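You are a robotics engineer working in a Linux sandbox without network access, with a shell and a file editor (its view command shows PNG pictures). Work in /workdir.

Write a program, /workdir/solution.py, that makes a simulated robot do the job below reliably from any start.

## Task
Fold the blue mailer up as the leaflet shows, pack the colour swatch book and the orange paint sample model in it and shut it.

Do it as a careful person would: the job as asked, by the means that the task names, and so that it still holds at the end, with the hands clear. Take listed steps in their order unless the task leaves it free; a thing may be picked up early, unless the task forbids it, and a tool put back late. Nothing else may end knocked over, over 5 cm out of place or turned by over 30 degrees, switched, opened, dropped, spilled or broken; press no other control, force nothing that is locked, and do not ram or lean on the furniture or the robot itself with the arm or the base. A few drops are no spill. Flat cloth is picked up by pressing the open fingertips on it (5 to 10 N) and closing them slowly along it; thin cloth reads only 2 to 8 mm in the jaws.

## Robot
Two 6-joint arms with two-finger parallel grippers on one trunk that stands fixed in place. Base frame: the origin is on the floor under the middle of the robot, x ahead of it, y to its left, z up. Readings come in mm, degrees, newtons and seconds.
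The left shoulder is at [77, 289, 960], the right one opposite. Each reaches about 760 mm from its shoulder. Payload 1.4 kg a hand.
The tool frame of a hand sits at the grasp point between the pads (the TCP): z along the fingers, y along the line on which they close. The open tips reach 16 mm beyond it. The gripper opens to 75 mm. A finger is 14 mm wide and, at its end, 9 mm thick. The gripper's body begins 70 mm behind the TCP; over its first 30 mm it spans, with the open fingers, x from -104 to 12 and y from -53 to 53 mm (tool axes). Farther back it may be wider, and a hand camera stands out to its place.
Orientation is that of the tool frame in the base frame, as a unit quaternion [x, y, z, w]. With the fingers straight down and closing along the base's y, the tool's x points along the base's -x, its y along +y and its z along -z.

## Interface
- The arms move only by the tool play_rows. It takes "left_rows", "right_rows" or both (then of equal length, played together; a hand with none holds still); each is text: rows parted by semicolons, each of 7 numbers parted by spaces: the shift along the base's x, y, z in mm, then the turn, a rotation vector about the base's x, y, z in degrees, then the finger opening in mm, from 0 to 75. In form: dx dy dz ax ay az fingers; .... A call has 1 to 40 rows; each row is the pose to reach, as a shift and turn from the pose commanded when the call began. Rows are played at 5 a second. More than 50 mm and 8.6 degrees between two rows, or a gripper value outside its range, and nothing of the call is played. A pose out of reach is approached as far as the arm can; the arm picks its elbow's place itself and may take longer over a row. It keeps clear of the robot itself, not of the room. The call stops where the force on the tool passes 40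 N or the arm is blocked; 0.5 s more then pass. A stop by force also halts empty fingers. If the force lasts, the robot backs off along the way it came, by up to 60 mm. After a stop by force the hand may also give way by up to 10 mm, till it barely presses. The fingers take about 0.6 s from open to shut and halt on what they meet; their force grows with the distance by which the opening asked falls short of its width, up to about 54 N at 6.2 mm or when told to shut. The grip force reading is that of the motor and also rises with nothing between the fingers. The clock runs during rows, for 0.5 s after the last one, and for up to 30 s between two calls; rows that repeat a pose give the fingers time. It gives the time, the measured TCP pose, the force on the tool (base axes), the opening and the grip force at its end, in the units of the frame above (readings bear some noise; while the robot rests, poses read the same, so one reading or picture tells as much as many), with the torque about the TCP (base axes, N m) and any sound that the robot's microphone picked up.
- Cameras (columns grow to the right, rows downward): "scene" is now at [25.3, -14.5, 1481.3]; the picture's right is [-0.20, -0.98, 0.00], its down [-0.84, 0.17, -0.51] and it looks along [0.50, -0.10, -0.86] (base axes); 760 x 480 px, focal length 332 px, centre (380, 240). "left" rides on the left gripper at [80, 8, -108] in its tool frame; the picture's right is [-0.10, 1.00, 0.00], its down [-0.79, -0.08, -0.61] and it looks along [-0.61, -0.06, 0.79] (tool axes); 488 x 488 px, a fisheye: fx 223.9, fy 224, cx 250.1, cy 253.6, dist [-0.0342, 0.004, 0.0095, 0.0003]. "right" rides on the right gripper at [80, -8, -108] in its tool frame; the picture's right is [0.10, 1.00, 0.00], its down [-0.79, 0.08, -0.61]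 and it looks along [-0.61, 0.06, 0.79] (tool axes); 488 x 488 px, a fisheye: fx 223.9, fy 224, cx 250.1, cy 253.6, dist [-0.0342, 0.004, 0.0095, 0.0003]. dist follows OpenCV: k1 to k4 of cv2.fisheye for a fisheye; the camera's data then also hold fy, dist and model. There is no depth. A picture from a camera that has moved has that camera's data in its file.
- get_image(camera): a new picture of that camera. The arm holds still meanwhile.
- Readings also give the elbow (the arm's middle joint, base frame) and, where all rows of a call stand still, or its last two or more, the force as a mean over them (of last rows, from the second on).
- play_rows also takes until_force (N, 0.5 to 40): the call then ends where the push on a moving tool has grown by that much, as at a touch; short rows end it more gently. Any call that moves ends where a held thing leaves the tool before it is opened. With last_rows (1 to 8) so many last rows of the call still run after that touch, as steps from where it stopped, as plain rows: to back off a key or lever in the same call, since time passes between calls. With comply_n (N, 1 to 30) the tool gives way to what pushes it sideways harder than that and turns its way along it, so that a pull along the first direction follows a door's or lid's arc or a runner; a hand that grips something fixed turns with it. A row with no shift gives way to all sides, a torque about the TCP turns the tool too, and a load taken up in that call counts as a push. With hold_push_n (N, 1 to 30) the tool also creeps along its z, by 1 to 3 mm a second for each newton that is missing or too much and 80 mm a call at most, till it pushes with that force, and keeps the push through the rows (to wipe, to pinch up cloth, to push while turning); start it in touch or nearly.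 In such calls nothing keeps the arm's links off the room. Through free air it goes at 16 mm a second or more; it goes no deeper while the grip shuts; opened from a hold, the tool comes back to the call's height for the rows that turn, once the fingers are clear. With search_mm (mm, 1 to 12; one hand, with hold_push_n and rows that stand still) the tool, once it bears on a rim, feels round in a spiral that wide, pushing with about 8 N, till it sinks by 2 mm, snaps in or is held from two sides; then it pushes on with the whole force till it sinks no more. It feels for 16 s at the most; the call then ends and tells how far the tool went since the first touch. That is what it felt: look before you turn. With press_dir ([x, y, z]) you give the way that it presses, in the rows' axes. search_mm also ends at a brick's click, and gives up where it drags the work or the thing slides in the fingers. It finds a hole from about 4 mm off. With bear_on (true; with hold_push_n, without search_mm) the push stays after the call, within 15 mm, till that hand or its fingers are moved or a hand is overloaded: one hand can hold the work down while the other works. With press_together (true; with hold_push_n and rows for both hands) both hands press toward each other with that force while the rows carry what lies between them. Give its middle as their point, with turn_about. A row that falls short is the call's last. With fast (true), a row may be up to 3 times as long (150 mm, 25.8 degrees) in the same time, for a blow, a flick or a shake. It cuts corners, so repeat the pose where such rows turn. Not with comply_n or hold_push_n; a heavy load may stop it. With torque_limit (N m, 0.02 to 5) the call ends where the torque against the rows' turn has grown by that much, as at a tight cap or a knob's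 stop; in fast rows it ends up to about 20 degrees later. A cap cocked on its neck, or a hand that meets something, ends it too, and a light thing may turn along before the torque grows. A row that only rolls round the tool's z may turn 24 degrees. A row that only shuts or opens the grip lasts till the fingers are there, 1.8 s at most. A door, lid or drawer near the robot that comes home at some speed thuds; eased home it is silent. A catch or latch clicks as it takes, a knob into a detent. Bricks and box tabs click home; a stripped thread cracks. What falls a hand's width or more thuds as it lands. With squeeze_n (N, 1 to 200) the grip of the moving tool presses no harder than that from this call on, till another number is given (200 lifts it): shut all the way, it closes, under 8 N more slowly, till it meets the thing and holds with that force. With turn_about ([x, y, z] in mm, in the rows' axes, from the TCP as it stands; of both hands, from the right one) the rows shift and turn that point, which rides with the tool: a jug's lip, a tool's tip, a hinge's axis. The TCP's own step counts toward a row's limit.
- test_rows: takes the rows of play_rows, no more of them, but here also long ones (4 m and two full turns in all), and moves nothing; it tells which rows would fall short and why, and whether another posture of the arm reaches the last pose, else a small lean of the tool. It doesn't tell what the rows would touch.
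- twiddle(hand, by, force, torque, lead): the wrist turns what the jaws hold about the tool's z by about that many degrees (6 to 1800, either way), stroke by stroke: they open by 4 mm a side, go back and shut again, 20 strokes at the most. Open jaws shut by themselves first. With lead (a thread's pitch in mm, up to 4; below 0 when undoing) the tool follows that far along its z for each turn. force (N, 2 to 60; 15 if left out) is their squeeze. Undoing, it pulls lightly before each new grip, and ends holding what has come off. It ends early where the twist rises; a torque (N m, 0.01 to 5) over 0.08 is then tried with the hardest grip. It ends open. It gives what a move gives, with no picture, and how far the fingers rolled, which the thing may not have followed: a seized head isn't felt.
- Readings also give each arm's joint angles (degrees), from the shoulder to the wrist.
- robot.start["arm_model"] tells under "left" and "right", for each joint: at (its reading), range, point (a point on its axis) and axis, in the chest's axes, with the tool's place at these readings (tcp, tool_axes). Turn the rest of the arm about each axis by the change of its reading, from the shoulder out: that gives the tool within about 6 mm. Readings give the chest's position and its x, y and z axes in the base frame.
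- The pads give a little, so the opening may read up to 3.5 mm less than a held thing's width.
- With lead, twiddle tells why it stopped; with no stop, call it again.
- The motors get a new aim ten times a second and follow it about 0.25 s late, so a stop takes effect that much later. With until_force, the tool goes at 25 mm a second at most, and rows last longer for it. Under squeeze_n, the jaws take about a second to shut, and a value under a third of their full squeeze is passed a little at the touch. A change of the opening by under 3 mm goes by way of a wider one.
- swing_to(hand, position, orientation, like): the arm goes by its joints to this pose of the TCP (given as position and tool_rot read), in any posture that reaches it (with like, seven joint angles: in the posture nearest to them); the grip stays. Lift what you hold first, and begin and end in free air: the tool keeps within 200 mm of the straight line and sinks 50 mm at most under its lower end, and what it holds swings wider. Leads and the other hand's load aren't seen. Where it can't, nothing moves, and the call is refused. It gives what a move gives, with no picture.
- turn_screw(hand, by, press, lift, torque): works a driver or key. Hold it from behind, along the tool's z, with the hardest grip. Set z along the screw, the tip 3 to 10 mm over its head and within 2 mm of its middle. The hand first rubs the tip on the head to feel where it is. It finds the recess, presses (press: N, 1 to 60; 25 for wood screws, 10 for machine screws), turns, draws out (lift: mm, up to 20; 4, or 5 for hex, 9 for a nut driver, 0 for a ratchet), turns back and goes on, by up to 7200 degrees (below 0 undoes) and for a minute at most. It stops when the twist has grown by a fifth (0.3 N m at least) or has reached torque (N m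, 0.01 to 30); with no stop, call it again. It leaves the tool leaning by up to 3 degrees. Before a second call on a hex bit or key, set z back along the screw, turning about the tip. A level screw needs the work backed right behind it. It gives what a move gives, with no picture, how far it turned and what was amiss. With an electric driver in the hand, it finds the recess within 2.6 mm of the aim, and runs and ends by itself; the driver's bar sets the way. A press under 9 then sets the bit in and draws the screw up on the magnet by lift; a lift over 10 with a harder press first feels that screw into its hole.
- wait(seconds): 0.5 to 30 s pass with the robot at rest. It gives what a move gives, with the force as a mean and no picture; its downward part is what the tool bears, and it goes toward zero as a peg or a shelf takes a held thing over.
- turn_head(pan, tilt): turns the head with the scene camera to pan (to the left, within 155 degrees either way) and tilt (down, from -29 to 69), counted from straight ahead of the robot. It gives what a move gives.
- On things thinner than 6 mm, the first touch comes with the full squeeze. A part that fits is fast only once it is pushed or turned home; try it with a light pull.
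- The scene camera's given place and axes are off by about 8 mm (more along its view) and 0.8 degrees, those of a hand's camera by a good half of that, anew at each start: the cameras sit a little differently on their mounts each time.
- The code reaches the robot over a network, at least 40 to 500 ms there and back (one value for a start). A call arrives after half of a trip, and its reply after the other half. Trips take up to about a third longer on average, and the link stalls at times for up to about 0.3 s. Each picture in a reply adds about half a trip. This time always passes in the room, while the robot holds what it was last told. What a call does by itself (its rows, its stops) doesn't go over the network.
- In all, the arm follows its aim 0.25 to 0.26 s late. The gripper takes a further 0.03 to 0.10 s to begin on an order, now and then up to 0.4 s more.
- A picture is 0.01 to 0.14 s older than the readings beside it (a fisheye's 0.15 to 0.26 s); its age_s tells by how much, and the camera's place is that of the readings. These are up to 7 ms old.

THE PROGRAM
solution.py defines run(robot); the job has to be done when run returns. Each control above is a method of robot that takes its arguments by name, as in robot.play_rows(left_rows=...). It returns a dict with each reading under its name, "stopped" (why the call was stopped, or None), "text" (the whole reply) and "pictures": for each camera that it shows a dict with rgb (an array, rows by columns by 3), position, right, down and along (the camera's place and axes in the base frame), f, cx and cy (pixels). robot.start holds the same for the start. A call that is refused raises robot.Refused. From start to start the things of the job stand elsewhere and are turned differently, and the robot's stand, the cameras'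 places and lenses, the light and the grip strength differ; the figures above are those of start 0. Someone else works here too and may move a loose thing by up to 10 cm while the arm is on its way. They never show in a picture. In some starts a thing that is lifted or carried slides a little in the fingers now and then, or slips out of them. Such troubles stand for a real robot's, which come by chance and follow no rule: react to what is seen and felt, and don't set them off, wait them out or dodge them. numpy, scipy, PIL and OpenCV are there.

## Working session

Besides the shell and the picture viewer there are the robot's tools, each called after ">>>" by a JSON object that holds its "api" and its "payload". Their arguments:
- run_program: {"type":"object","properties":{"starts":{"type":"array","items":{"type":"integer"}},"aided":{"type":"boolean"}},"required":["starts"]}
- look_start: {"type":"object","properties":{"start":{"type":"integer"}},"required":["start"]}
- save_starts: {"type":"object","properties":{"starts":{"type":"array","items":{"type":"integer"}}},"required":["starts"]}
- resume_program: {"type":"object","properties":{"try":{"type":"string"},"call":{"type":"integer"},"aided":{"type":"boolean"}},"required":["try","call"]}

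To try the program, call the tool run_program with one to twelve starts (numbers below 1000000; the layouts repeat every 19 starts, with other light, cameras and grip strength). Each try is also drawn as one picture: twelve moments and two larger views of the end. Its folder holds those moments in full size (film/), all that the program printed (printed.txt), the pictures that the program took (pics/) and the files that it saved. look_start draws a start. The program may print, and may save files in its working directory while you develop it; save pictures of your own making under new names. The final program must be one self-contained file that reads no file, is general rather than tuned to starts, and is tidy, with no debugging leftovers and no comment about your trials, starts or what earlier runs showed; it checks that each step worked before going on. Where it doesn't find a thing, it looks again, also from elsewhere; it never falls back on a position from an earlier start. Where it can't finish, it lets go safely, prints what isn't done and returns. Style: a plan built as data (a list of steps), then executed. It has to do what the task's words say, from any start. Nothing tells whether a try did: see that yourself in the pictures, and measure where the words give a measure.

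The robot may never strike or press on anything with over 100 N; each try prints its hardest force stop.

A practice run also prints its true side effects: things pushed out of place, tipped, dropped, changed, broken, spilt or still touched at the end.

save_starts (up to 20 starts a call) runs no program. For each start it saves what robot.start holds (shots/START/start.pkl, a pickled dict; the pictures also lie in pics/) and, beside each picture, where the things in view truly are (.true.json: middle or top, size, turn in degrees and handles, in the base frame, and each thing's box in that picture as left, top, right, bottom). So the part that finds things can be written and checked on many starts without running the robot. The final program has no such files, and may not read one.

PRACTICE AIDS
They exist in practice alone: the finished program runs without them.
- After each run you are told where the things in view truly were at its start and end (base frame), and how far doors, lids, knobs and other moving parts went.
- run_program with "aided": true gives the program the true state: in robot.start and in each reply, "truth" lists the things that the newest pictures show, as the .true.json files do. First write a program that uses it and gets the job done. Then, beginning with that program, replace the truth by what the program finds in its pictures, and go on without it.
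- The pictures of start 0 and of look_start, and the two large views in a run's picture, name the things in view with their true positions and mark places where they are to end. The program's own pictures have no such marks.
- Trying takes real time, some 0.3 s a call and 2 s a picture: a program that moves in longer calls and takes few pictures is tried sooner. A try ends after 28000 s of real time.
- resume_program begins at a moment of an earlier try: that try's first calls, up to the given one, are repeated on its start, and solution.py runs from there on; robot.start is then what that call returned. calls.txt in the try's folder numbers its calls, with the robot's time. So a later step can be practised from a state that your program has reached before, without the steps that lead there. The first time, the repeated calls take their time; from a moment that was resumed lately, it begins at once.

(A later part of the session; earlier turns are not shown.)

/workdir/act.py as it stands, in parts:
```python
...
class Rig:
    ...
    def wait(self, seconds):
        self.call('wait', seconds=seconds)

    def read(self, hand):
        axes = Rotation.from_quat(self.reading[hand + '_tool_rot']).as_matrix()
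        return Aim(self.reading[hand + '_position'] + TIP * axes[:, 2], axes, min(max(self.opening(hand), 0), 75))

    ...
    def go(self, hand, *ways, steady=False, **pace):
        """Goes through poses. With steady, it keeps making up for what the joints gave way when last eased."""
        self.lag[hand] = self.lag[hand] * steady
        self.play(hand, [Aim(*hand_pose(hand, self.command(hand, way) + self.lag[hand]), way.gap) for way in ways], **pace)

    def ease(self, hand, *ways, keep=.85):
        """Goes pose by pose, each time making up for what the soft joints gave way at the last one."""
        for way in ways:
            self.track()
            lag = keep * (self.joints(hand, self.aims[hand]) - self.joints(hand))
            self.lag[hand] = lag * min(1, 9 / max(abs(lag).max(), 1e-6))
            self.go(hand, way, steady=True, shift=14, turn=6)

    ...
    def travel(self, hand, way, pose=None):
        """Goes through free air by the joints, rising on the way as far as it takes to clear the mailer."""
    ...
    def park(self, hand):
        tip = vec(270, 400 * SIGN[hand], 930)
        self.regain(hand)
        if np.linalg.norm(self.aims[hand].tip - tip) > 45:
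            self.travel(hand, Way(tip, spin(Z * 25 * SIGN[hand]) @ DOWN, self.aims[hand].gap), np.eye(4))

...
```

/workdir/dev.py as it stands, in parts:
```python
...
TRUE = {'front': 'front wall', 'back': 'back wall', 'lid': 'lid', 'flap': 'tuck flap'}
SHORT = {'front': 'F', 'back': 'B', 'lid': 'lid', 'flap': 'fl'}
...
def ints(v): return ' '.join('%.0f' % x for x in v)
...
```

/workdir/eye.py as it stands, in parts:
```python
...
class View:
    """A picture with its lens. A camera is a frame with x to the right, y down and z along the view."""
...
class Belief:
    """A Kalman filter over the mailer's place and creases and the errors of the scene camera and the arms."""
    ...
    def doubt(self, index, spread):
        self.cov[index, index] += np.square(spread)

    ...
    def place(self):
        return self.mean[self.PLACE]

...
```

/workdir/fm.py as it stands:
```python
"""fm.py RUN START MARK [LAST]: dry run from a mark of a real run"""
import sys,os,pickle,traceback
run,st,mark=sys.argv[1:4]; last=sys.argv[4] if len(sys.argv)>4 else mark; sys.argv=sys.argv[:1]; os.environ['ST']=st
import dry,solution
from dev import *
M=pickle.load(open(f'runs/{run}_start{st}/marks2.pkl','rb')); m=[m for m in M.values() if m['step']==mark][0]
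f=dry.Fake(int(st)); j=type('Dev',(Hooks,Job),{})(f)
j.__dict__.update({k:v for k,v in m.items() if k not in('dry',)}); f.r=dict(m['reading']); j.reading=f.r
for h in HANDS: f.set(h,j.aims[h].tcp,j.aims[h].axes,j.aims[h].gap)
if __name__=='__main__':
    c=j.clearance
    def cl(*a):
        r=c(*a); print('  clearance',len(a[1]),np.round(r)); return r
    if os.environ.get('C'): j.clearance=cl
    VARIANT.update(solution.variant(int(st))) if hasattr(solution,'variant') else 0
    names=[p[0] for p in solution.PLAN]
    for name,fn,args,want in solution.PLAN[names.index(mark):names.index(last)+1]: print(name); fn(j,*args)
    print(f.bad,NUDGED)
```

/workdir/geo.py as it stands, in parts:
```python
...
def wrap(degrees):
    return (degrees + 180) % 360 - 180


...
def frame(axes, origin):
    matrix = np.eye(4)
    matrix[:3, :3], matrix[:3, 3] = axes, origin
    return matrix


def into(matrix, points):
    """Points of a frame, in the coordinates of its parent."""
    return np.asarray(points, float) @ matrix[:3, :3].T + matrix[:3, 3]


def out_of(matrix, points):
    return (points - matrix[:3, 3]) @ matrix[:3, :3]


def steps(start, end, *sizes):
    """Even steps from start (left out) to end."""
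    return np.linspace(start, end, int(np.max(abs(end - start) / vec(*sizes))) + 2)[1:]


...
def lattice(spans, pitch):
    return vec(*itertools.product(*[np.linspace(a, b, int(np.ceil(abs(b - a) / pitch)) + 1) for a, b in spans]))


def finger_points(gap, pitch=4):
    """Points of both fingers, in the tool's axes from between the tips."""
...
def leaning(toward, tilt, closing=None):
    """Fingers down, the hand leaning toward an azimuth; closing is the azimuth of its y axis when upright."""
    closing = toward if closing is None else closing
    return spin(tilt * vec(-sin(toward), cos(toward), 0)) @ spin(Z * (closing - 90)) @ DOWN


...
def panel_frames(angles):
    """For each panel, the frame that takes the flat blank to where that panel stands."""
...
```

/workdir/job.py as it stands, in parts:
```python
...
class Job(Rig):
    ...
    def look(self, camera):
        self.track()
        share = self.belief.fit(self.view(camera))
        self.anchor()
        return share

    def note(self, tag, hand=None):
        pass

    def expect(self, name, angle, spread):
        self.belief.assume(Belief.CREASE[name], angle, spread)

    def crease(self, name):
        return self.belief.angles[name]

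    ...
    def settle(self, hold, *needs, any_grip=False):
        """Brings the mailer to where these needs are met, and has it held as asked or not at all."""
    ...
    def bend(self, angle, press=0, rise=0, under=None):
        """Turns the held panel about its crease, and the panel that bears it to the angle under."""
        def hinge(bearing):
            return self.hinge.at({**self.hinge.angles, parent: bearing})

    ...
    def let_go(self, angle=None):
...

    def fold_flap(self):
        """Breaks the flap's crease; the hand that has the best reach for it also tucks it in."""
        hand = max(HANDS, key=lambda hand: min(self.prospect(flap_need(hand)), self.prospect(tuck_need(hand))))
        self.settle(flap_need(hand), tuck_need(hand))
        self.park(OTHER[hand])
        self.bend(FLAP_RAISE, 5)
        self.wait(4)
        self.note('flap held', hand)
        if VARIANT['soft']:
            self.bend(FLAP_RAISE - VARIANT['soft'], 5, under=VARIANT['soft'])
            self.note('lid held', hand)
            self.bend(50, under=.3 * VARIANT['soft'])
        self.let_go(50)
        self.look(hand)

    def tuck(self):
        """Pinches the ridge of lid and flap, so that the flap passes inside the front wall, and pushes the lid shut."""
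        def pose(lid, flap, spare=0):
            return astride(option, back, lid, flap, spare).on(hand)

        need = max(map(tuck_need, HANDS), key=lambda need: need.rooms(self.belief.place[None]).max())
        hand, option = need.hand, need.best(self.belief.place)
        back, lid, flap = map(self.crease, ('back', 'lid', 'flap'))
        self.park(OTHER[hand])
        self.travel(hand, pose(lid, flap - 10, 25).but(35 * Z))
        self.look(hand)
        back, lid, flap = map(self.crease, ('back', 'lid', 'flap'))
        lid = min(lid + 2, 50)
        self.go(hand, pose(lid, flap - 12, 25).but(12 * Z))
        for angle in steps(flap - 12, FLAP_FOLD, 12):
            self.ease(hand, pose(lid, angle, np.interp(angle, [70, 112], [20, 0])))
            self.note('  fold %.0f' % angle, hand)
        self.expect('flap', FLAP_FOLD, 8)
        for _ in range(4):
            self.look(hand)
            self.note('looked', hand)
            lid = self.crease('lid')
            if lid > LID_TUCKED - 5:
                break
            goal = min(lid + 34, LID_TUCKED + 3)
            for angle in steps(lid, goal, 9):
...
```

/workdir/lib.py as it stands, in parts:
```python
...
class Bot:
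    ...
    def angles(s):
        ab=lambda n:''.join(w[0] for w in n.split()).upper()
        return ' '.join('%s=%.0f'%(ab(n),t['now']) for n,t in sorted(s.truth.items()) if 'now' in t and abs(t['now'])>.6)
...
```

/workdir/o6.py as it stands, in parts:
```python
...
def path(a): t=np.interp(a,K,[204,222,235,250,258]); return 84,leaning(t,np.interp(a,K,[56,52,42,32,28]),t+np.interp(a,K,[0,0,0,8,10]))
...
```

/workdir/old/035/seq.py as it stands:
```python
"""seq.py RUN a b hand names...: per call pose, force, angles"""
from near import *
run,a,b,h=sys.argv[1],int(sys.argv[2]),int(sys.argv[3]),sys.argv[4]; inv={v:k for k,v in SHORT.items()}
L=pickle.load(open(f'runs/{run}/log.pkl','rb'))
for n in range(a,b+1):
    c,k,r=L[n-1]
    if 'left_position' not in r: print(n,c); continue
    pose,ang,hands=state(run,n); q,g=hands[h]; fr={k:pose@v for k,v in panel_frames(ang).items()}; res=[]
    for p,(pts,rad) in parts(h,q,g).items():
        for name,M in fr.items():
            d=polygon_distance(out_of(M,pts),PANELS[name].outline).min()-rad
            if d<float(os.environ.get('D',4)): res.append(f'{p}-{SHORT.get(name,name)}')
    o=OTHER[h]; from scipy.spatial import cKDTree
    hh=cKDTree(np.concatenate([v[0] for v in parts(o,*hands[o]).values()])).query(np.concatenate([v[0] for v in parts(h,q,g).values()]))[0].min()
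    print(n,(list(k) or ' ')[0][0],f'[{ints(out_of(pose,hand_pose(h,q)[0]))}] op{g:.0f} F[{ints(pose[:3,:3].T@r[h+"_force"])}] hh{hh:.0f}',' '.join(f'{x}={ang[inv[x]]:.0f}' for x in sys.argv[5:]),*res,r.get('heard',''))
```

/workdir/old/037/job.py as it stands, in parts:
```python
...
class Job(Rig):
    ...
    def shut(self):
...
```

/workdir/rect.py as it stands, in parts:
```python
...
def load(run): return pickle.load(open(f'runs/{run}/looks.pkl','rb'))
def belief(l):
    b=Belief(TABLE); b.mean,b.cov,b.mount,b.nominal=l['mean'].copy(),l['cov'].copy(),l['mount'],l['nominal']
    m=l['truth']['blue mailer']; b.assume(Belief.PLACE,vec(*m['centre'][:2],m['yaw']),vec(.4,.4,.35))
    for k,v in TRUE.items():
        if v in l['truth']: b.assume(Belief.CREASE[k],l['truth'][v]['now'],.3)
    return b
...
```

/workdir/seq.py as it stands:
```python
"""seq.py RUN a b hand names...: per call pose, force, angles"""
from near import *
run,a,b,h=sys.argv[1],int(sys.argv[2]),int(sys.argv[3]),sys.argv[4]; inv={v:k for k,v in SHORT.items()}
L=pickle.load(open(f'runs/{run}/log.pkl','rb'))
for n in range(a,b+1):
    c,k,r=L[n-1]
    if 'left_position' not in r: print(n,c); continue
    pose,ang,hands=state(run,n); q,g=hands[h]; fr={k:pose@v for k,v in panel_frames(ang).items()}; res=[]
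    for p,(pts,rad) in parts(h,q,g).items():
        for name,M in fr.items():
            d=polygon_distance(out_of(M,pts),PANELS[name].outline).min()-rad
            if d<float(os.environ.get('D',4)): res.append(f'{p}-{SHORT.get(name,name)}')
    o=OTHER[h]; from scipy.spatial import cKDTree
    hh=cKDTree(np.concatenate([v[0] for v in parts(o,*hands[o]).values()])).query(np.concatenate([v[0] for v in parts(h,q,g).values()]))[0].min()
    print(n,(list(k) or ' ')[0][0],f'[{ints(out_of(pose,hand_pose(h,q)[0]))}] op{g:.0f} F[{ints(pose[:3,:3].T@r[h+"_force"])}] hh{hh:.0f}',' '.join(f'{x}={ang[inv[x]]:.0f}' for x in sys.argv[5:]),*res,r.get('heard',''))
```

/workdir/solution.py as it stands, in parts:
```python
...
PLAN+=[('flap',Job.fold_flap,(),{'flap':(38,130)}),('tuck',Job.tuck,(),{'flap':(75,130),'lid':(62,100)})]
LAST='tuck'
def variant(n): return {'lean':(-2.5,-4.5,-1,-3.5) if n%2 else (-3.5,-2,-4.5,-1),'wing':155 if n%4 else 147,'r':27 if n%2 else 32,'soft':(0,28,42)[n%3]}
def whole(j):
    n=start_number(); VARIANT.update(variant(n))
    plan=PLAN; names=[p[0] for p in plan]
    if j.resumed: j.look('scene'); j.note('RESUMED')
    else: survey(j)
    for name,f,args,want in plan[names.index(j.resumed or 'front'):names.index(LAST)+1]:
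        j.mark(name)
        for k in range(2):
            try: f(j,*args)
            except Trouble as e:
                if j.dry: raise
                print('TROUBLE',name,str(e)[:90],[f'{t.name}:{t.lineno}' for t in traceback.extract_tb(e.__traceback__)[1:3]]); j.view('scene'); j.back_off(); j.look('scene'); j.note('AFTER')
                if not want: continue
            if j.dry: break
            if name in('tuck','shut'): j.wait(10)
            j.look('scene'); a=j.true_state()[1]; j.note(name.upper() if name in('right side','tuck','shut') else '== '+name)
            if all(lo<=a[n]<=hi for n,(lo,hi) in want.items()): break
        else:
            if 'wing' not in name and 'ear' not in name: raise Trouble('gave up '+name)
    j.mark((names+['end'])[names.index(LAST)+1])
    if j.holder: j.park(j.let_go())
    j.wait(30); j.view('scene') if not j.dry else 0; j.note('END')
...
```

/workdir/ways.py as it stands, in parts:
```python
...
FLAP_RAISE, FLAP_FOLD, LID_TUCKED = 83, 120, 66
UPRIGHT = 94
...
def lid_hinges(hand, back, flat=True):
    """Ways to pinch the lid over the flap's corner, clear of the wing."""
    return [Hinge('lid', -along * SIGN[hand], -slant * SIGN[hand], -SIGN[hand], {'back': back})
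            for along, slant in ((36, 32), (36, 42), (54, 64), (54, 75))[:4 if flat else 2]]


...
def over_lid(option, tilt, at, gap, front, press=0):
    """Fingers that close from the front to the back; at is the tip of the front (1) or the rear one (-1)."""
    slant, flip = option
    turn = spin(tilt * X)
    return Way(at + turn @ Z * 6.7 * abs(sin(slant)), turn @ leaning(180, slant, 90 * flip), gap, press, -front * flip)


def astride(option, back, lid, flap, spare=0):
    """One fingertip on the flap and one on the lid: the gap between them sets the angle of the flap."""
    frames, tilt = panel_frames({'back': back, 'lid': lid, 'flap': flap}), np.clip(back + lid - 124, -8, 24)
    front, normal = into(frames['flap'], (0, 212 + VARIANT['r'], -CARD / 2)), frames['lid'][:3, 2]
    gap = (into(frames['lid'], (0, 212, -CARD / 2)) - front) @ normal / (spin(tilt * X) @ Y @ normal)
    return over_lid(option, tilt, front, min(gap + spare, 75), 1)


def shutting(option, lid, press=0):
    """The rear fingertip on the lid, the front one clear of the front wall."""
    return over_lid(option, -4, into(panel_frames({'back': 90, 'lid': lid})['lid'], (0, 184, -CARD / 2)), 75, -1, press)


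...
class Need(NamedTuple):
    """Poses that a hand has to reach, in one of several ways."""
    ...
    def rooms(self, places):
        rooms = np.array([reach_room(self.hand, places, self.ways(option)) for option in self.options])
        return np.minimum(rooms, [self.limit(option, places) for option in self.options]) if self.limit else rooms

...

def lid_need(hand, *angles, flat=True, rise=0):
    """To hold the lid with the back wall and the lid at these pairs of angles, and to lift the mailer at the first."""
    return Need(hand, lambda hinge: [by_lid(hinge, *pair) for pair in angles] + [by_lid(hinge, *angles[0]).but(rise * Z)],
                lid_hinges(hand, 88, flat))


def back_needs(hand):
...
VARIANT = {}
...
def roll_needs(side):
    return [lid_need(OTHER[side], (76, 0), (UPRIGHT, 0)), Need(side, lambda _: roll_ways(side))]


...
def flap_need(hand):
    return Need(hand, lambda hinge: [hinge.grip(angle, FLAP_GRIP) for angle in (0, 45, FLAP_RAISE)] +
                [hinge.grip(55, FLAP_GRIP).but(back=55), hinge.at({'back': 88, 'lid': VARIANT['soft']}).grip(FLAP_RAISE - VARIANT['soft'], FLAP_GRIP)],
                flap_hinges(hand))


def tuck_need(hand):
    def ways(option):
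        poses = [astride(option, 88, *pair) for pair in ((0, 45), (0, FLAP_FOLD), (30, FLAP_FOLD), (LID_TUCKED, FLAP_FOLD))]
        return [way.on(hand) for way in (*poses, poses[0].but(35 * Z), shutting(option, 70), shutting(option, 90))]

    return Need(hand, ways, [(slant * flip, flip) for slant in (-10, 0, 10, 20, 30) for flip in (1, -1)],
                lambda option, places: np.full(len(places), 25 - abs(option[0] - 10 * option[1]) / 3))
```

```bash
cd /workdir; cat > aa.py <<'E'
import glob,pickle,sys
from dev import *
from scipy.spatial.distance import cdist
B={'fing':None,'body':lattice([(-104,12),(-53,53),(-86,-116)],12),'motor':lattice([(-80,-8),(-36,36),(-140,-220)],14),'cam':lattice([(30,104),(-22,22),(-116,-150)],12)}
def segs(h,r):
    ax=Rotation.from_quat(r[h+'_tool_rot']).as_matrix(); tip=vec(*r[h+'_position'])+16*ax[:,2]
    return {k:tip+(finger_points(max(r[h+'_opening'],0),12) if v is None else v)@ax.T for k,v in B.items()},frame(ax,tip)
def dist(r):
    (A,Fa),(C,Fb)=segs(LEFT,r),segs(RIGHT,r); out={}
    for a,p in A.items():
        for b,q in C.items():
            d=cdist(p,q); i,k=np.unravel_index(d.argmin(),d.shape); out[a,b]=(d.min(),ints(out_of(Fa,p[i])),ints(out_of(Fb,q[k])))
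    return out
best={}
for f in sorted(glob.glob('runs/03[5-8]_*/log.pkl')):
    for n,(c,k,r) in enumerate(pickle.load(open(f,'rb'))):
        if 'left_position' not in r or np.linalg.norm(vec(*r['left_position'])-r['right_position'])>200: continue
        d=dist(r); short=next((r[x] for x in r if 'out of reach' in x),'')
        if 'other arm' in short: print(f[5:-8],n+1,r['right_opening'],[(a+'-'+b,round(v[0]),*v[1:]) for (a,b),v in sorted(d.items(),key=lambda x:x[1])[:2]])
        else:
            for x,v in d.items():
                x=tuple(sorted(x))
                if v[0]<best.get(x,(999,))[0]: best[x]=(round(v[0]),*v[1:],f[5:-8],n+1)
for x,v in sorted(best.items(),key=lambda x:x[1])[:10]: print(x,v)
E
python3 aa.py; python3 - <<'E'
import pickle,sys
sys.path.insert(0,'/workdir')
from dev import *
for st in (20,27,29,31,24,25,26,28,61,19,36,37):
    M=pickle.load(open(f'/workdir/runs/038_start{st}/marks2.pkl','rb'))
    print(st,[(m['step'],ints(m['belief'].place),m['holder'] and (m['holder'][0],m['hinge'].name,m['hinge'].along,m['hinge'].slant)) for m in M.values() if m['step'] in('right back ear','book','right side','tuck')])
E
```

```text
037_start24 286 54.7 [('body-motor', 44, '-104 -53 -86', '-80 36 -193'), ('fing-body', 49, '-31 -12 -36', '-104 53 -96')]
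037_start37 280 65.3 [('body-motor', 23, '-104 -53 -86', '-80 36 -167'), ('fing-body', 32, '-40 -9 -48', '-104 53 -86')]
037_start37 311 62.4 [('body-motor', 33, '-104 -53 -86', '-80 36 -180'), ('fing-body', 39, '-31 -12 -36', '-104 53 -96')]
038_start20 285 67.1 [('body-motor', 41, '-104 -53 -86', '-80 36 -180'), ('fing-body', 46, '-31 -12 -36', '-104 53 -86')]
038_start20 315 64.5 [('body-motor', 38, '-104 -53 -86', '-80 36 -180'), ('fing-body', 42, '-31 -12 -36', '-104 53 -86')]
038_start27 288 64.5 [('fing-body', 34, '-31 -12 -36', '-104 53 -86'), ('body-motor', 42, '-104 -53 -86', '-80 36 -180')]
038_start27 318 65.3 [('fing-body', 36, '-31 -12 -36', '-104 53 -86'), ('body-motor', 43, '-104 -53 -86', '-80 36 -180')]
038_start29 286 65.3 [('body-motor', 38, '-104 -53 -86', '-80 36 -180'), ('fing-body', 46, '-40 -17 -48', '-104 53 -106')]
038_start29 314 64.7 [('body-motor', 38, '-104 -53 -86', '-80 36 -180'), ('fing-body', 45, '-40 -17 -48', '-104 53 -106')]
('body', 'body') (1, '-104 -6 -86', '0 53 -106', '036_start61', 289)
('body', 'fing') (5, '-104 53 -86', '-47 51 -60', '036_start61', 287)
('body', 'motor') (22, '-104 -53 -86', '-80 36 -167', '037_start37', 282)
('body', 'cam') (31, '-104 -53 -86', '51 22 -116', '036_start61', 286)
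('fing', 'fing') (42, '-59 9 -84', '7 52 -60', '036_start61', 286)
('cam', 'fing') (45, '83 -22 -139', '7 -2 -0', '037_start29', 72)
('cam', 'motor') (46, '-80 24 -220', '104 22 -116', '038_start19', 73)
('fing', 'motor') (52, '-80 36 -140', '-48 49 -84', '036_start61', 286)
('motor', 'motor') (62, '-80 -12 -140', '-8 36 -140', '036_start61', 288)
('cam', 'cam') (73, '104 -22 -150', '83 -22 -116', '037_start37', 71)
20 [('right back ear', '397 185 -80', ('r', 'lid', 54, 75)), ('right side', '377 185 -74', ('l', 'lid', -36, -32))]
27 [('right back ear', '366 190 -87', ('r', 'lid', 54, 64)), ('right side', '358 186 -70', ('l', 'lid', -36, -32))]
29 [('right back ear', '370 86 -102', ('r', 'lid', 36, 42)), ('right side', '373 151 -74', ('l', 'lid', -36, -32))]
31 [('right back ear', '403 196 -88', ('r', 'lid', 54, 64)), ('right side', '406 202 -78', ('l', 'lid', -36, -42)), ('book', '419 145 -78', ('l', 'lid', -36, -42)), ('tuck', '455 75 -47', None)]
24 [('right back ear', '392 84 -100', ('r', 'lid', 36, 42)), ('right side', '381 92 -80', ('l', 'lid', -36, -32)), ('book', '380 93 -81', ('l', 'lid', -36, -32)), ('tuck', '408 88 -41', None)]
25 [('right back ear', '429 115 -88', ('r', 'lid', 54, 75)), ('right side', '419 122 -77', ('l', 'lid', -36, -42)), ('book', '418 122 -77', ('l', 'lid', -36, -42)), ('tuck', '451 62 -45', None)]
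26 [('right back ear', '378 67 -97', ('r', 'lid', 36, 42)), ('right side', '326 190 -68', ('l', 'lid', -36, -32)), ('book', '352 191 -69', ('l', 'lid', -36, -32)), ('tuck', '487 156 -43', None)]
28 [('right back ear', '360 74 -100', ('r', 'lid', 36, 42)), ('right side', '317 -38 -73', ('l', 'lid', -36, -32)), ('book', '332 125 -63', ('l', 'lid', -36, -32)), ('tuck', '472 173 -41', None)]
61 [('right back ear', '423 150 -84', ('r', 'lid', 54, 75)), ('right side', '403 154 -75', ('l', 'lid', -36, -32)), ('book', '403 154 -75', ('l', 'lid', -36, -32)), ('tuck', '487 112 -53', None)]
19 [('right back ear', '438 110 -86', ('r', 'lid', 54, 75)), ('right side', '412 109 -77', ('l', 'lid', -36, -42)), ('book', '410 109 -77', ('l', 'lid', -36, -42)), ('tuck', '463 102 -46', None)]
36 [('right back ear', '380 62 -94', ('r', 'lid', 36, 42)), ('right side', '365 66 -75', ('l', 'lid', -36, -32)), ('book', '364 64 -75', ('l', 'lid', -36, -32)), ('tuck', '436 56 -59', None)]
37 [('right back ear', '399 130 -91', ('r', 'lid', 54, 64)), ('right side', '440 127 -81', ('l', 'lid', -54, -64)), ('book', '436 128 -81', ('l', 'lid', -54, -64)), ('tuck', '479 52 -50', None)]
```

```bash
cd /workdir; set -f; ./lg 038 26 'flap held' | head -16; D=3 python3 seq.py 038_start26 414 440 left B lid fl; python3 - <<'E'
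import pickle
L=pickle.load(open('/workdir/runs/038_start26/log.pkl','rb'))
for n in range(416,441):
    r=L[n-1][2]; t=[t for t in r.get('truth') or [] if t['name']=='blue mailer']
    if t: print(n,t[0]['centre'],t[0]['yaw'],t[0]['tilt'],end=' | ')
print(L[430][2]['truth'][:3])
E
```

```text
# 038_start26
418 flap held l[-25 34 167] F[0 -1 6] op2 err[1 -4 y-1] z3 t3 | fl=83
419 lid held l[-24 -35 150] F[-1 -1 7] op2 err[1 -4 y-1] | B=91 lid=32 fl=47
425 look scene 0.49 
425 == flap | lid=9
430 fold 46 l[1 24 178] F[2 1 1] op45 | lid=13 fl=50
431 fold 56 l[0 23 174] F[-1 1 2] op49 | fl=53
432 fold 67 l[0 21 167] F[0 1 2] op52 | lid=15 fl=61
433 fold 78 l[0 21 163] F[-1 -1 2] op50 | fl=64
434 fold 88 l[1 19 159] F[-2 -1 4] op47 | lid=18 fl=69
435 fold 99 l[1 15 153] F[-1 -1 6] op42 err[1 2 y0] | fl=78
436 fold 109 l[5 17 146] F[0 0 4] op35 err[5 17 y0] | lid=27
437 fold 120 l[5 17 144] F[0 -1 4] op32 err[6 20 y0] | 
438 looked l[2 -6 144] F[0 -1 4] op32 | 
439 arc 37 l[-3 0 105] F[3 1 2] op36 err[-4 38 y-2] | lid=60 fl=64
440 arc 46 l[-2 -9 102] F[3 2 2] op36 err[-3 38 y-2] | fl=58
414 get_image
415 l [-25 63 192] op2 F[-1 0 1] hh504 B=87 lid=-0 fl=-0 tip-fl finger-fl 
416 l [-26 69 191] op2 F[-0 0 1] hh561 B=87 lid=-2 fl=0 tip-fl finger-fl 
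417 l [-26 38 164] op2 F[-0 -1 7] hh419 B=87 lid=2 fl=83 tip-fl finger-fl 
418 s [-27 37 164] op2 F[0 -1 6] hh419 B=87 lid=2 fl=83 tip-fl finger-fl 
419 l [-25 -31 151] op2 F[-1 -1 7] hh370 B=91 lid=32 fl=47 tip-fl finger-fl 
420 l [-27 18 175] op2 F[0 -2 2] hh406 B=91 lid=9 fl=52 tip-fl finger-fl 
421 l [-27 18 175] op2 F[-0 -1 1] hh406 B=91 lid=9 fl=52 tip-fl finger-fl 
422 l [-26 17 176] op30 F[-1 -1 0] hh406 B=91 lid=9 fl=47 
423 l [-55 -27 201] op30 F[2 1 -1] hh389 B=91 lid=9 fl=47 
424 get_image
425 get_image
426 s [-55 -31 200] op30 F[1 1 0] hh388 B=91 lid=9 fl=47 
427 l [-3 33 221] op45 F[-2 -1 -0] hh530 B=91 lid=9 fl=47 
428 get_image
429 l [-2 29 192] op45 F[1 1 0] hh524 B=91 lid=9 fl=47 
430 l [1 24 178] op45 F[2 1 1] hh518 B=91 lid=13 fl=50 
431 l [1 23 174] op49 F[-1 1 2] hh518 B=91 lid=14 fl=53 
432 l [1 22 167] op52 F[0 1 2] hh517 B=91 lid=15 fl=61 
433 l [1 21 163] op50 F[-1 -1 2] hh517 B=91 lid=17 fl=64 
434 l [0 18 160] op47 F[-2 -1 4] hh514 B=91 lid=18 fl=69 
435 l [0 13 153] op42 F[-1 -1 6] hh512 B=91 lid=20 fl=78 tip-fl 
436 l [-0 0 146] op35 F[0 -0 4] hh512 B=91 lid=27 fl=77 tip-fl 
437 l [-1 -3 144] op32 F[0 -1 4] hh512 B=91 lid=29 fl=78 tip-fl 
438 get_image
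439 l [2 -38 105] op36 F[3 1 2] hh488 B=91 lid=60 fl=64 
440 l [2 -48 103] op36 F[2 2 2] hh461 B=91 lid=63 fl=58 
416 [483.0, 154.0, 742.0] -43.0 0 | 417 [484.0, 155.0, 744.0] -43.0 3 | 418 [485.0, 155.0, 744.0] -43.0 3 | 419 [485.0, 155.0, 741.0] -43.0 0 | 420 [487.0, 155.0, 744.0] -43.0 3 | 421 [487.0, 155.0, 744.0] -43.0 2 | 422 [487.0, 156.0, 741.0] -43.0 0 | 423 [487.0, 156.0, 741.0] -43.0 0 | 424 [487.0, 156.0, 741.0] -43.0 0 | 425 [487.0, 156.0, 741.0] -43.0 0 | 426 [487.0, 156.0, 741.0] -43.0 0 | 427 [487.0, 156.0, 741.0] -43.0 0 | 428 [487.0, 156.0, 741.0] -43.0 0 | 429 [487.0, 156.0, 741.0] -43.0 0 | 430 [487.0, 156.0, 741.0] -43.0 0 | 431 [487.0, 156.0, 741.0] -43.0 0 | 432 [487.0, 156.0, 741.0] -43.0 0 | 433 [487.0, 156.0, 741.0] -43.0 0 | 434 [488.0, 156.0, 741.0] -43.0 0 | 435 [489.0, 157.0, 741.0] -43.0 0 | 436 [503.0, 165.0, 741.0] -43.0 0 | 437 [505.0, 167.0, 741.0] -43.0 0 | 438 [505.0, 167.0, 741.0] -43.0 0 | 439 [528.0, 197.0, 741.0] -45.0 0 | 440 [529.0, 197.0, 741.0] -45.0 0 | [{'name': 'blue mailer', 'centre': [487.0, 156.0, 741.0], 'size': [176.0, 103.0, 3.0], 'yaw': -43.0, 'tilt': 0, 'foot_top_z': [740.0, 743.0]}, {'name': 'blue mailer inside', 'top': [490.0, 159.0, 743.0], 'size': [132.0, 76.0], 'yaw': -43.0}, {'name': 'orange paint sample model', 'centre': [490.0, 153.0, 768.0], 'size': [100.0, 42.0, 19.0], 'yaw': -42.0, 'tilt': 0, 'foot_top_z': [759.0, 778.0]}]
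```

```bash
cd /workdir; mkdir -p old/038; cp geo.py eye.py act.py ways.py job.py dev.py solution.py old/038/; grep -n -A8 'def backstop' old/037/*.py | head -40; cat rect.py; ls shots | head -30; ls shots/0 shots/0/pics
```

```text
old/037/ways.py:133:def backstop(option, press=0):
old/037/ways.py-134-    """Open fingers that stand on the table, with the back of one of them behind the top of the back wall."""
old/037/ways.py-135-    slant, flip = option
old/037/ways.py-136-    axes = leaning(180, slant, 90 * flip)
old/037/ways.py-137-    middle = axes @ vec(-19, 0, -58 / cos(slant))
old/037/ways.py-138-    return Way(vec(-middle[0], 112, 6.7 * sin(slant) - CARD / 2), axes, 75, press)
old/037/ways.py-139-
old/037/ways.py-140-
old/037/ways.py-141-def item_grip(option, at, yaw, gap=0, roll=0):
import pickle,sys,glob
from dev import *
def load(run): return pickle.load(open(f'runs/{run}/looks.pkl','rb'))
def belief(l):
    b=Belief(TABLE); b.mean,b.cov,b.mount,b.nominal=l['mean'].copy(),l['cov'].copy(),l['mount'],l['nominal']
    m=l['truth']['blue mailer']; b.assume(Belief.PLACE,vec(*m['centre'][:2],m['yaw']),vec(.4,.4,.35))
    for k,v in TRUE.items():
        if v in l['truth']: b.assume(Belief.CREASE[k],l['truth'][v]['now'],.3)
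    return b
if __name__=='__main__':
    out=[]
    for run in ('030_start61','030_start19','030_start24','030_start29','029_start24'):
        for l in load(run)[:6]:
            if l['cam']=='scene': continue
            b=belief(l); v=View(l['cam'],l['pic']); sh=b.fit(v); cam=b.camera(v)[0]
            for s in (-1,1):
                xs,ys=np.meshgrid(np.arange(70,100,.125),np.arange(-15,15,.25))
                P=into(b.pose,np.stack([s*xs,ys,0*xs+1.25],-1)); d=np.linalg.norm(P[60,90]-cam[:3,3]); px=v.project(cam,P)
                if d<260 and sh>.8 and v.holds(px).all():
                    im=np.stack([sample(v.rgb[...,c],px) for c in (2,1,0)],-1); 
                    if (im[...,0]-im[...,2]).mean()<.1: continue
                    im=(np.clip(im,0,1)**.7*255).astype(np.uint8).copy()
                    for x in (80,85,88.3): cv2.line(im,(int((x-70)*8),0),(int((x-70)*8),12),(0,0,255),1)
                    e=out_of(b.pose,cam[:3,3]); cv2.putText(im,'%d %d %d'%(e[0]*s,e[1],e[2]),(2,115),0,.4,(0,255,255)); out.append(im)
    out=out[:16]; out+= [0*out[0]]*(-len(out)%4); cv2.imwrite('v/m.png',np.vstack([np.hstack(out[i:i+4]) for i in range(0,len(out),4)])); print(len(out))
0
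1
10
11
12
13
14
15
16
17
18
2
3
4
5
6
7
8
9
shots/0:
pics
start.pkl

shots/0/pics:
000_left.json
000_left.png
000_left.true.json
000_right.json
000_right.png
000_right.true.json
000_scene.json
000_scene.png
000_scene.true.json
```

```bash
cd /workdir; python3 - <<'E'
import re
s=open('ways.py').read()
s=s.replace("np.clip(back + lid - 124, -8, 24)","np.clip(back + lid - 100, -8, 24)")
s=s.replace('''def shutting(option, lid, press=0):
    """The rear fingertip on the lid, the front one clear of the front wall."""
    return over_lid(option, -4, into(panel_frames({'back': 90, 'lid': lid})['lid'], (0, 184, -CARD / 2)), 75, -1, press)
''','''def shutting(option, lid, press=0, gap=75):
    """The rear fingertip on the lid, the front one clear of the front wall."""
    return over_lid(option, -4, into(panel_frames({'back': 90, 'lid': lid})['lid'], (0, 184, -CARD / 2)), gap, -1, press)


def backstop(option, press=0):
    """Shut fingers that stand on the table before the front wall."""
    toward, turn = option
    return Way(vec(0, -54.5 - 6.9 * abs(cos(toward)), .6), leaning(toward, 48, toward + turn), 0, press)
''')
s=s.replace('''def lid_need(hand, *angles, flat=True, rise=0):''','''def lid_need(hand, *angles, flat=True, rise=0, least=0):''')
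s=s.replace('''                lid_hinges(hand, 88, flat))

''','''                [hinge for hinge in lid_hinges(hand, 88, flat) if abs(hinge.slant) > least])

''')
s=s.replace("lid_need(OTHER[side], (76, 0), (UPRIGHT, 0))","lid_need(OTHER[side], (76, 0), (UPRIGHT, 0), least=40)")
s+='''

def backstop_need(hand):
    return Need(hand, lambda option: [backstop(option).but(shift).on(hand) for shift in (0, vec(0, -35, 45))],
                list(itertools.product((265, 245, 225), (0, 180))))
'''
open('ways.py','w').write(s)
s=open('job.py').read()
a=s.index('    def fold_flap(self):')
s=s[:a]+'''    def fold_flap(self):
        """Breaks the flap's crease; the hand that has the best reach for it also tucks it in."""
        def needs(hand):
            return [flap_need(hand), tuck_need(hand)] + [backstop_need(OTHER[hand])] * (VARIANT['how'] == 'B')

        hand = max(HANDS, key=lambda hand: min(map(self.prospect, needs(hand))))
        self.settle(*needs(hand))
        self.park(OTHER[hand])
        self.bend(FLAP_RAISE, 5)
        self.wait(4)
        self.note('flap held', hand)
        if VARIANT['how'] == 'G':
            self.bend(FLAP_RAISE - VARIANT['soft'], 7, under=VARIANT['soft'])
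            self.note('lid held', hand)
            self.bend(50, under=-4)
        self.let_go(50)
        self.look(hand)
        if VARIANT['how'] == 'A':
            option = self.pinch_ridge(hand)
            self.wait(2)
            self.go(hand, *[astride(option, 88, 0, *pair).on(hand) for pair in ((100, 12), (75, 22), (50, 25))],
                    astride(option, 88, 0, 50, 25).but(35 * Z).on(hand))
            self.expect('flap', 62, 8)
            self.look(hand)
            self.note('ridge', hand)
            self.settle(*needs(hand))
            self.bend(FLAP_RAISE - VARIANT['soft'], 7, under=VARIANT['soft'])
            self.note('lid held', hand)
            self.bend(70, 4, under=-14)
            self.note('lid back', hand)
            self.bend(62, under=0)
            self.let_go()
            self.look(hand)

    def pinch_ridge(self, hand):
        def pose(flap, spare):
            return astride(option, self.crease('back'), self.crease('lid'), flap, spare).on(hand)

        option = tuck_need(hand).best(self.belief.place)
        self.travel(hand, pose(self.crease('flap') - 10, 25).but(35 * Z))
        self.look(hand)
        flap = self.crease('flap')
        self.go(hand, pose(flap - 12, 25).but(12 * Z))
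        for angle in steps(flap - 12, FLAP_FOLD, 14):
            self.ease(hand, pose(angle, np.interp(angle, [70, 112], [20, 0])))
            self.note('  fold %.0f' % angle, hand)
        self.expect('flap', FLAP_FOLD, 8)
        return option

    def tuck(self):
        """Pinches the ridge of lid and flap, so that the flap passes inside the front wall, and pushes the lid shut."""
        def arc(goal):
            for angle in steps(self.crease('lid'), goal, 9):
                self.ease(hand, astride(option, 90, angle, FLAP_FOLD).on(hand))
                self.note('  arc %.0f' % angle, hand)
            self.expect('lid', goal - 5, 8)
            self.belief.doubt(Belief.PLACE, vec(6, 6, 2))
            self.look(hand)
            self.note('looked', hand)

        hand = max(HANDS, key=lambda hand: tuck_need(hand).rooms(self.belief.place[None]).max())
        other = OTHER[hand]
        if VARIANT['how'] == 'B':
            self.park(hand)
            stand = backstop(backstop_need(other).best(self.belief.place)).on(other)
            self.travel(other, stand.but(vec(0, -35, 45)))
            self.look(other)
            self.go(other, stand.but(vec(0, -20, 22)))
            self.ease(other, stand.but(vec(0, -12, 10)), stand.but(vec(0, -5, 5)), stand.but(vec(0, 1, 4)))
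            self.go(other, *[stand.but(Y, press=8)] * 2, steady=True)
            self.note('backstop', other)
            self.belief.doubt(Belief.PLACE, vec(3, 3, 1))
        else:
            self.park(other)
        option = self.pinch_ridge(hand)
        self.look(hand)
        self.note('looked', hand)
        arc(34)
        if VARIANT['how'] == 'B':
            if self.crease('lid') < 24:
                arc(40)
            self.note('backstop', other)
            self.go(other, stand.but(3 * Z), stand.but(4 * Z, back=70), stand.but(-70 * Y, back=90))
            self.park(other)
        arc(LID_TUCKED + 2)
        for extra in (6, 12):
            if self.crease('lid') < LID_TUCKED - 3:
                arc(LID_TUCKED + extra)
        self.go(hand, shutting(option, LID_TUCKED + 6, 0, self.aims[hand].gap).on(hand), steady=True, shift=8, turn=4)
        self.note('  turned', hand)
        self.go(hand, shutting(option, LID_TUCKED + 8).on(hand), steady=True, shift=6)
        self.note('  opened', hand)
        for angle in steps(LID_TUCKED + 8, 90, 9):
            self.ease(hand, shutting(option, angle).on(hand))
            self.note('  down %.0f' % angle, hand)
        self.expect('lid', 88, 8)
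        self.expect('flap', 90, 15)
        self.look(hand)
        for seconds in (10, 30):
            self.go(hand, *[shutting(option, 91, 8).on(hand)] * 2)
            self.wait(seconds)
            self.note('shut', hand)
            self.go(hand, shutting(option, 91).on(hand), shutting(option, 80).on(hand), shutting(option, 55).on(hand), shift=14)
            self.wait(5)
            self.look(hand)
            self.note('off', hand)
            if self.crease('lid') > 86:
                break
            self.go(hand, *[shutting(option, a).on(hand) for a in (72, 80, 88)], shift=14)
        self.go(hand, shutting(option, 55).but(40 * Z).on(hand), shift=14)
        self.park(hand)
'''
open('job.py','w').write(s)
s=open('solution.py').read()
s=s.replace("'r':27 if n%2 else 32,'soft':(0,28,42)[n%3]}","'r':27 if n%3 else 32,'how':HOW.get(n,'B'),'soft':{'B':0,'A':42,'G':33}[HOW.get(n,'B')]}")
s=s.replace("LAST='tuck'","LAST='tuck'; HOW={24:'A',29:'A',28:'A',25:'G',61:'G',20:'G'}")
s=s.replace("        for k in range(2):\n","        for k in range(1 if name=='tuck' else 2):\n")
open('solution.py','w').write(s)
E
(for a in "31 flap tuck" "24 flap tuck" "25 flap tuck" ; do V=1 python3 fm.py 038 $a; done) > /tmp/a.txt 2>&1 &
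(for a in "19 flap tuck" "36 flap tuck" "37 flap tuck" "26 flap tuck"; do V=1 python3 fm.py 038 $a; done) > /tmp/b.txt 2>&1; wait; cat /tmp/a.txt /tmp/b.txt;  V=1 python3 fm.py 038 20 'right side';V=1 python3 fm.py 038 29 'right side'
```

```text
flap
  station [448.2  80.8 -56.3] 15 [np.int32(0), None, np.int32(1)]
  station [447.7  81.7 -55.8] 16 [np.int32(0)]
tuck
{'_': None} {}
flap
  station [465.9  75.5 -41.3] 15 [np.int32(0), None, np.int32(1)]
  station [480.9  76.2 -41. ] 16 [np.int32(0)]
  station [480.9  76.2 -41. ] 16 [None, np.int64(0)]
tuck
{'_': None} {}
flap
  station [468.3  65.2 -45.3] 16 [np.int32(0), None, np.int32(1)]
  station [469.5  64.6 -45.2] 16 [np.int32(0)]
tuck
{'_': None} {}
flap
  station [403.5  78.5 233.8] 15 [np.int32(0), None, np.int64(3)]
tuck
{'_': None} {'tuck:509': 7}
flap
  station [440.7  49.1 -59.2] 16 [np.int32(0), None, np.int32(1)]
  station [440.7  34.9 -58.6] 15 [np.int32(0)]
tuck
{'_': None} {}
flap
  station [446.8  38.3 -59.6] 17 [np.int32(0), None, np.int32(1)]
  station [447.9  40.3 -59.2] 16 [np.int32(0)]
tuck
{'_': None} {}
flap
  station [421.9  41.1 236.3] 16 [np.int32(0), None, np.int64(3)]
tuck
{'_': None} {}
right side
  station [361.7 192.5 -74. ] 18 [np.int32(0), None, np.int64(5)]
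{'_': None} {}
right side
  station [356.4 158.1 -73.7] 16 [np.int32(0), None, np.int64(5)]
{'_': None} {}
```

```bash
cd /workdir; sed -i "s/HOW={.*}/HOW={62:'A',67:'A',66:'A',63:'G',61:'G',58:'G'}/" solution.py; cat > ev.py <<'E'
"""ev.py RUN... : tracking from the saved priors, without the truth"""
import sys,time
from rect import *
def prior(l):
    b=Belief(TABLE); b.mean,b.cov,b.mount,b.nominal=l['mean'].copy(),l['cov'].copy(),l['mount'],l['nominal']; return b
def truth(l):
    m=l['truth']['blue mailer']; return vec(*m['centre'][:2],m['yaw']),{k:l['truth'][v]['now'] for k,v in TRUE.items() if v in l['truth']},m['tilt']
def errs(b,l):
    p,a,t=truth(l); d=b.pose[:2,:2].T@(p[:2]-b.place[:2]); return vec(*d,wrap(p[2]-b.place[2])),{k:a[k]-b.angles[k] for k in a}
if __name__=='__main__':
  for run in sys.argv[1:]:
    M=pickle.load(open(f'runs/{run}/marks2.pkl','rb')); print('#',run)
    for l in load(run):
        b=prior(l); e0,a0=errs(b,l); sh=b.fit(View(l['cam'],l['pic'])); e,a=errs(b,l); step=([m['step'] for n,m in M.items() if n<=l['n']] or ['-'])[-1]
        print(l['n'],step,l['cam'],'%.2f'%sh,'t%d'%truth(l)[2],f'[{ints(e0)}]->[{ints(e)}]',' '.join(f'{SHORT[k]}:{a0[k]:.0f}>{a[k]:.0f}' for k in a if abs(a[k])>5 or abs(a0[k])>12),flush=True)
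E
ST=63 python3 -c "import solution; print(solution.variant(63),solution.variant(57))"; nohup nice -n 19 python3 ev.py 038_start31 038_start24 038_start26 038_start61 038_start37 038_start19 > v/ev038.txt 2>&1 &
```

```text
{'lean': (-2.5, -4.5, -1, -3.5), 'wing': 155, 'r': 32, 'how': 'G', 'soft': 33} {'lean': (-2.5, -4.5, -1, -3.5), 'wing': 155, 'r': 32, 'how': 'B', 'soft': 0}
```

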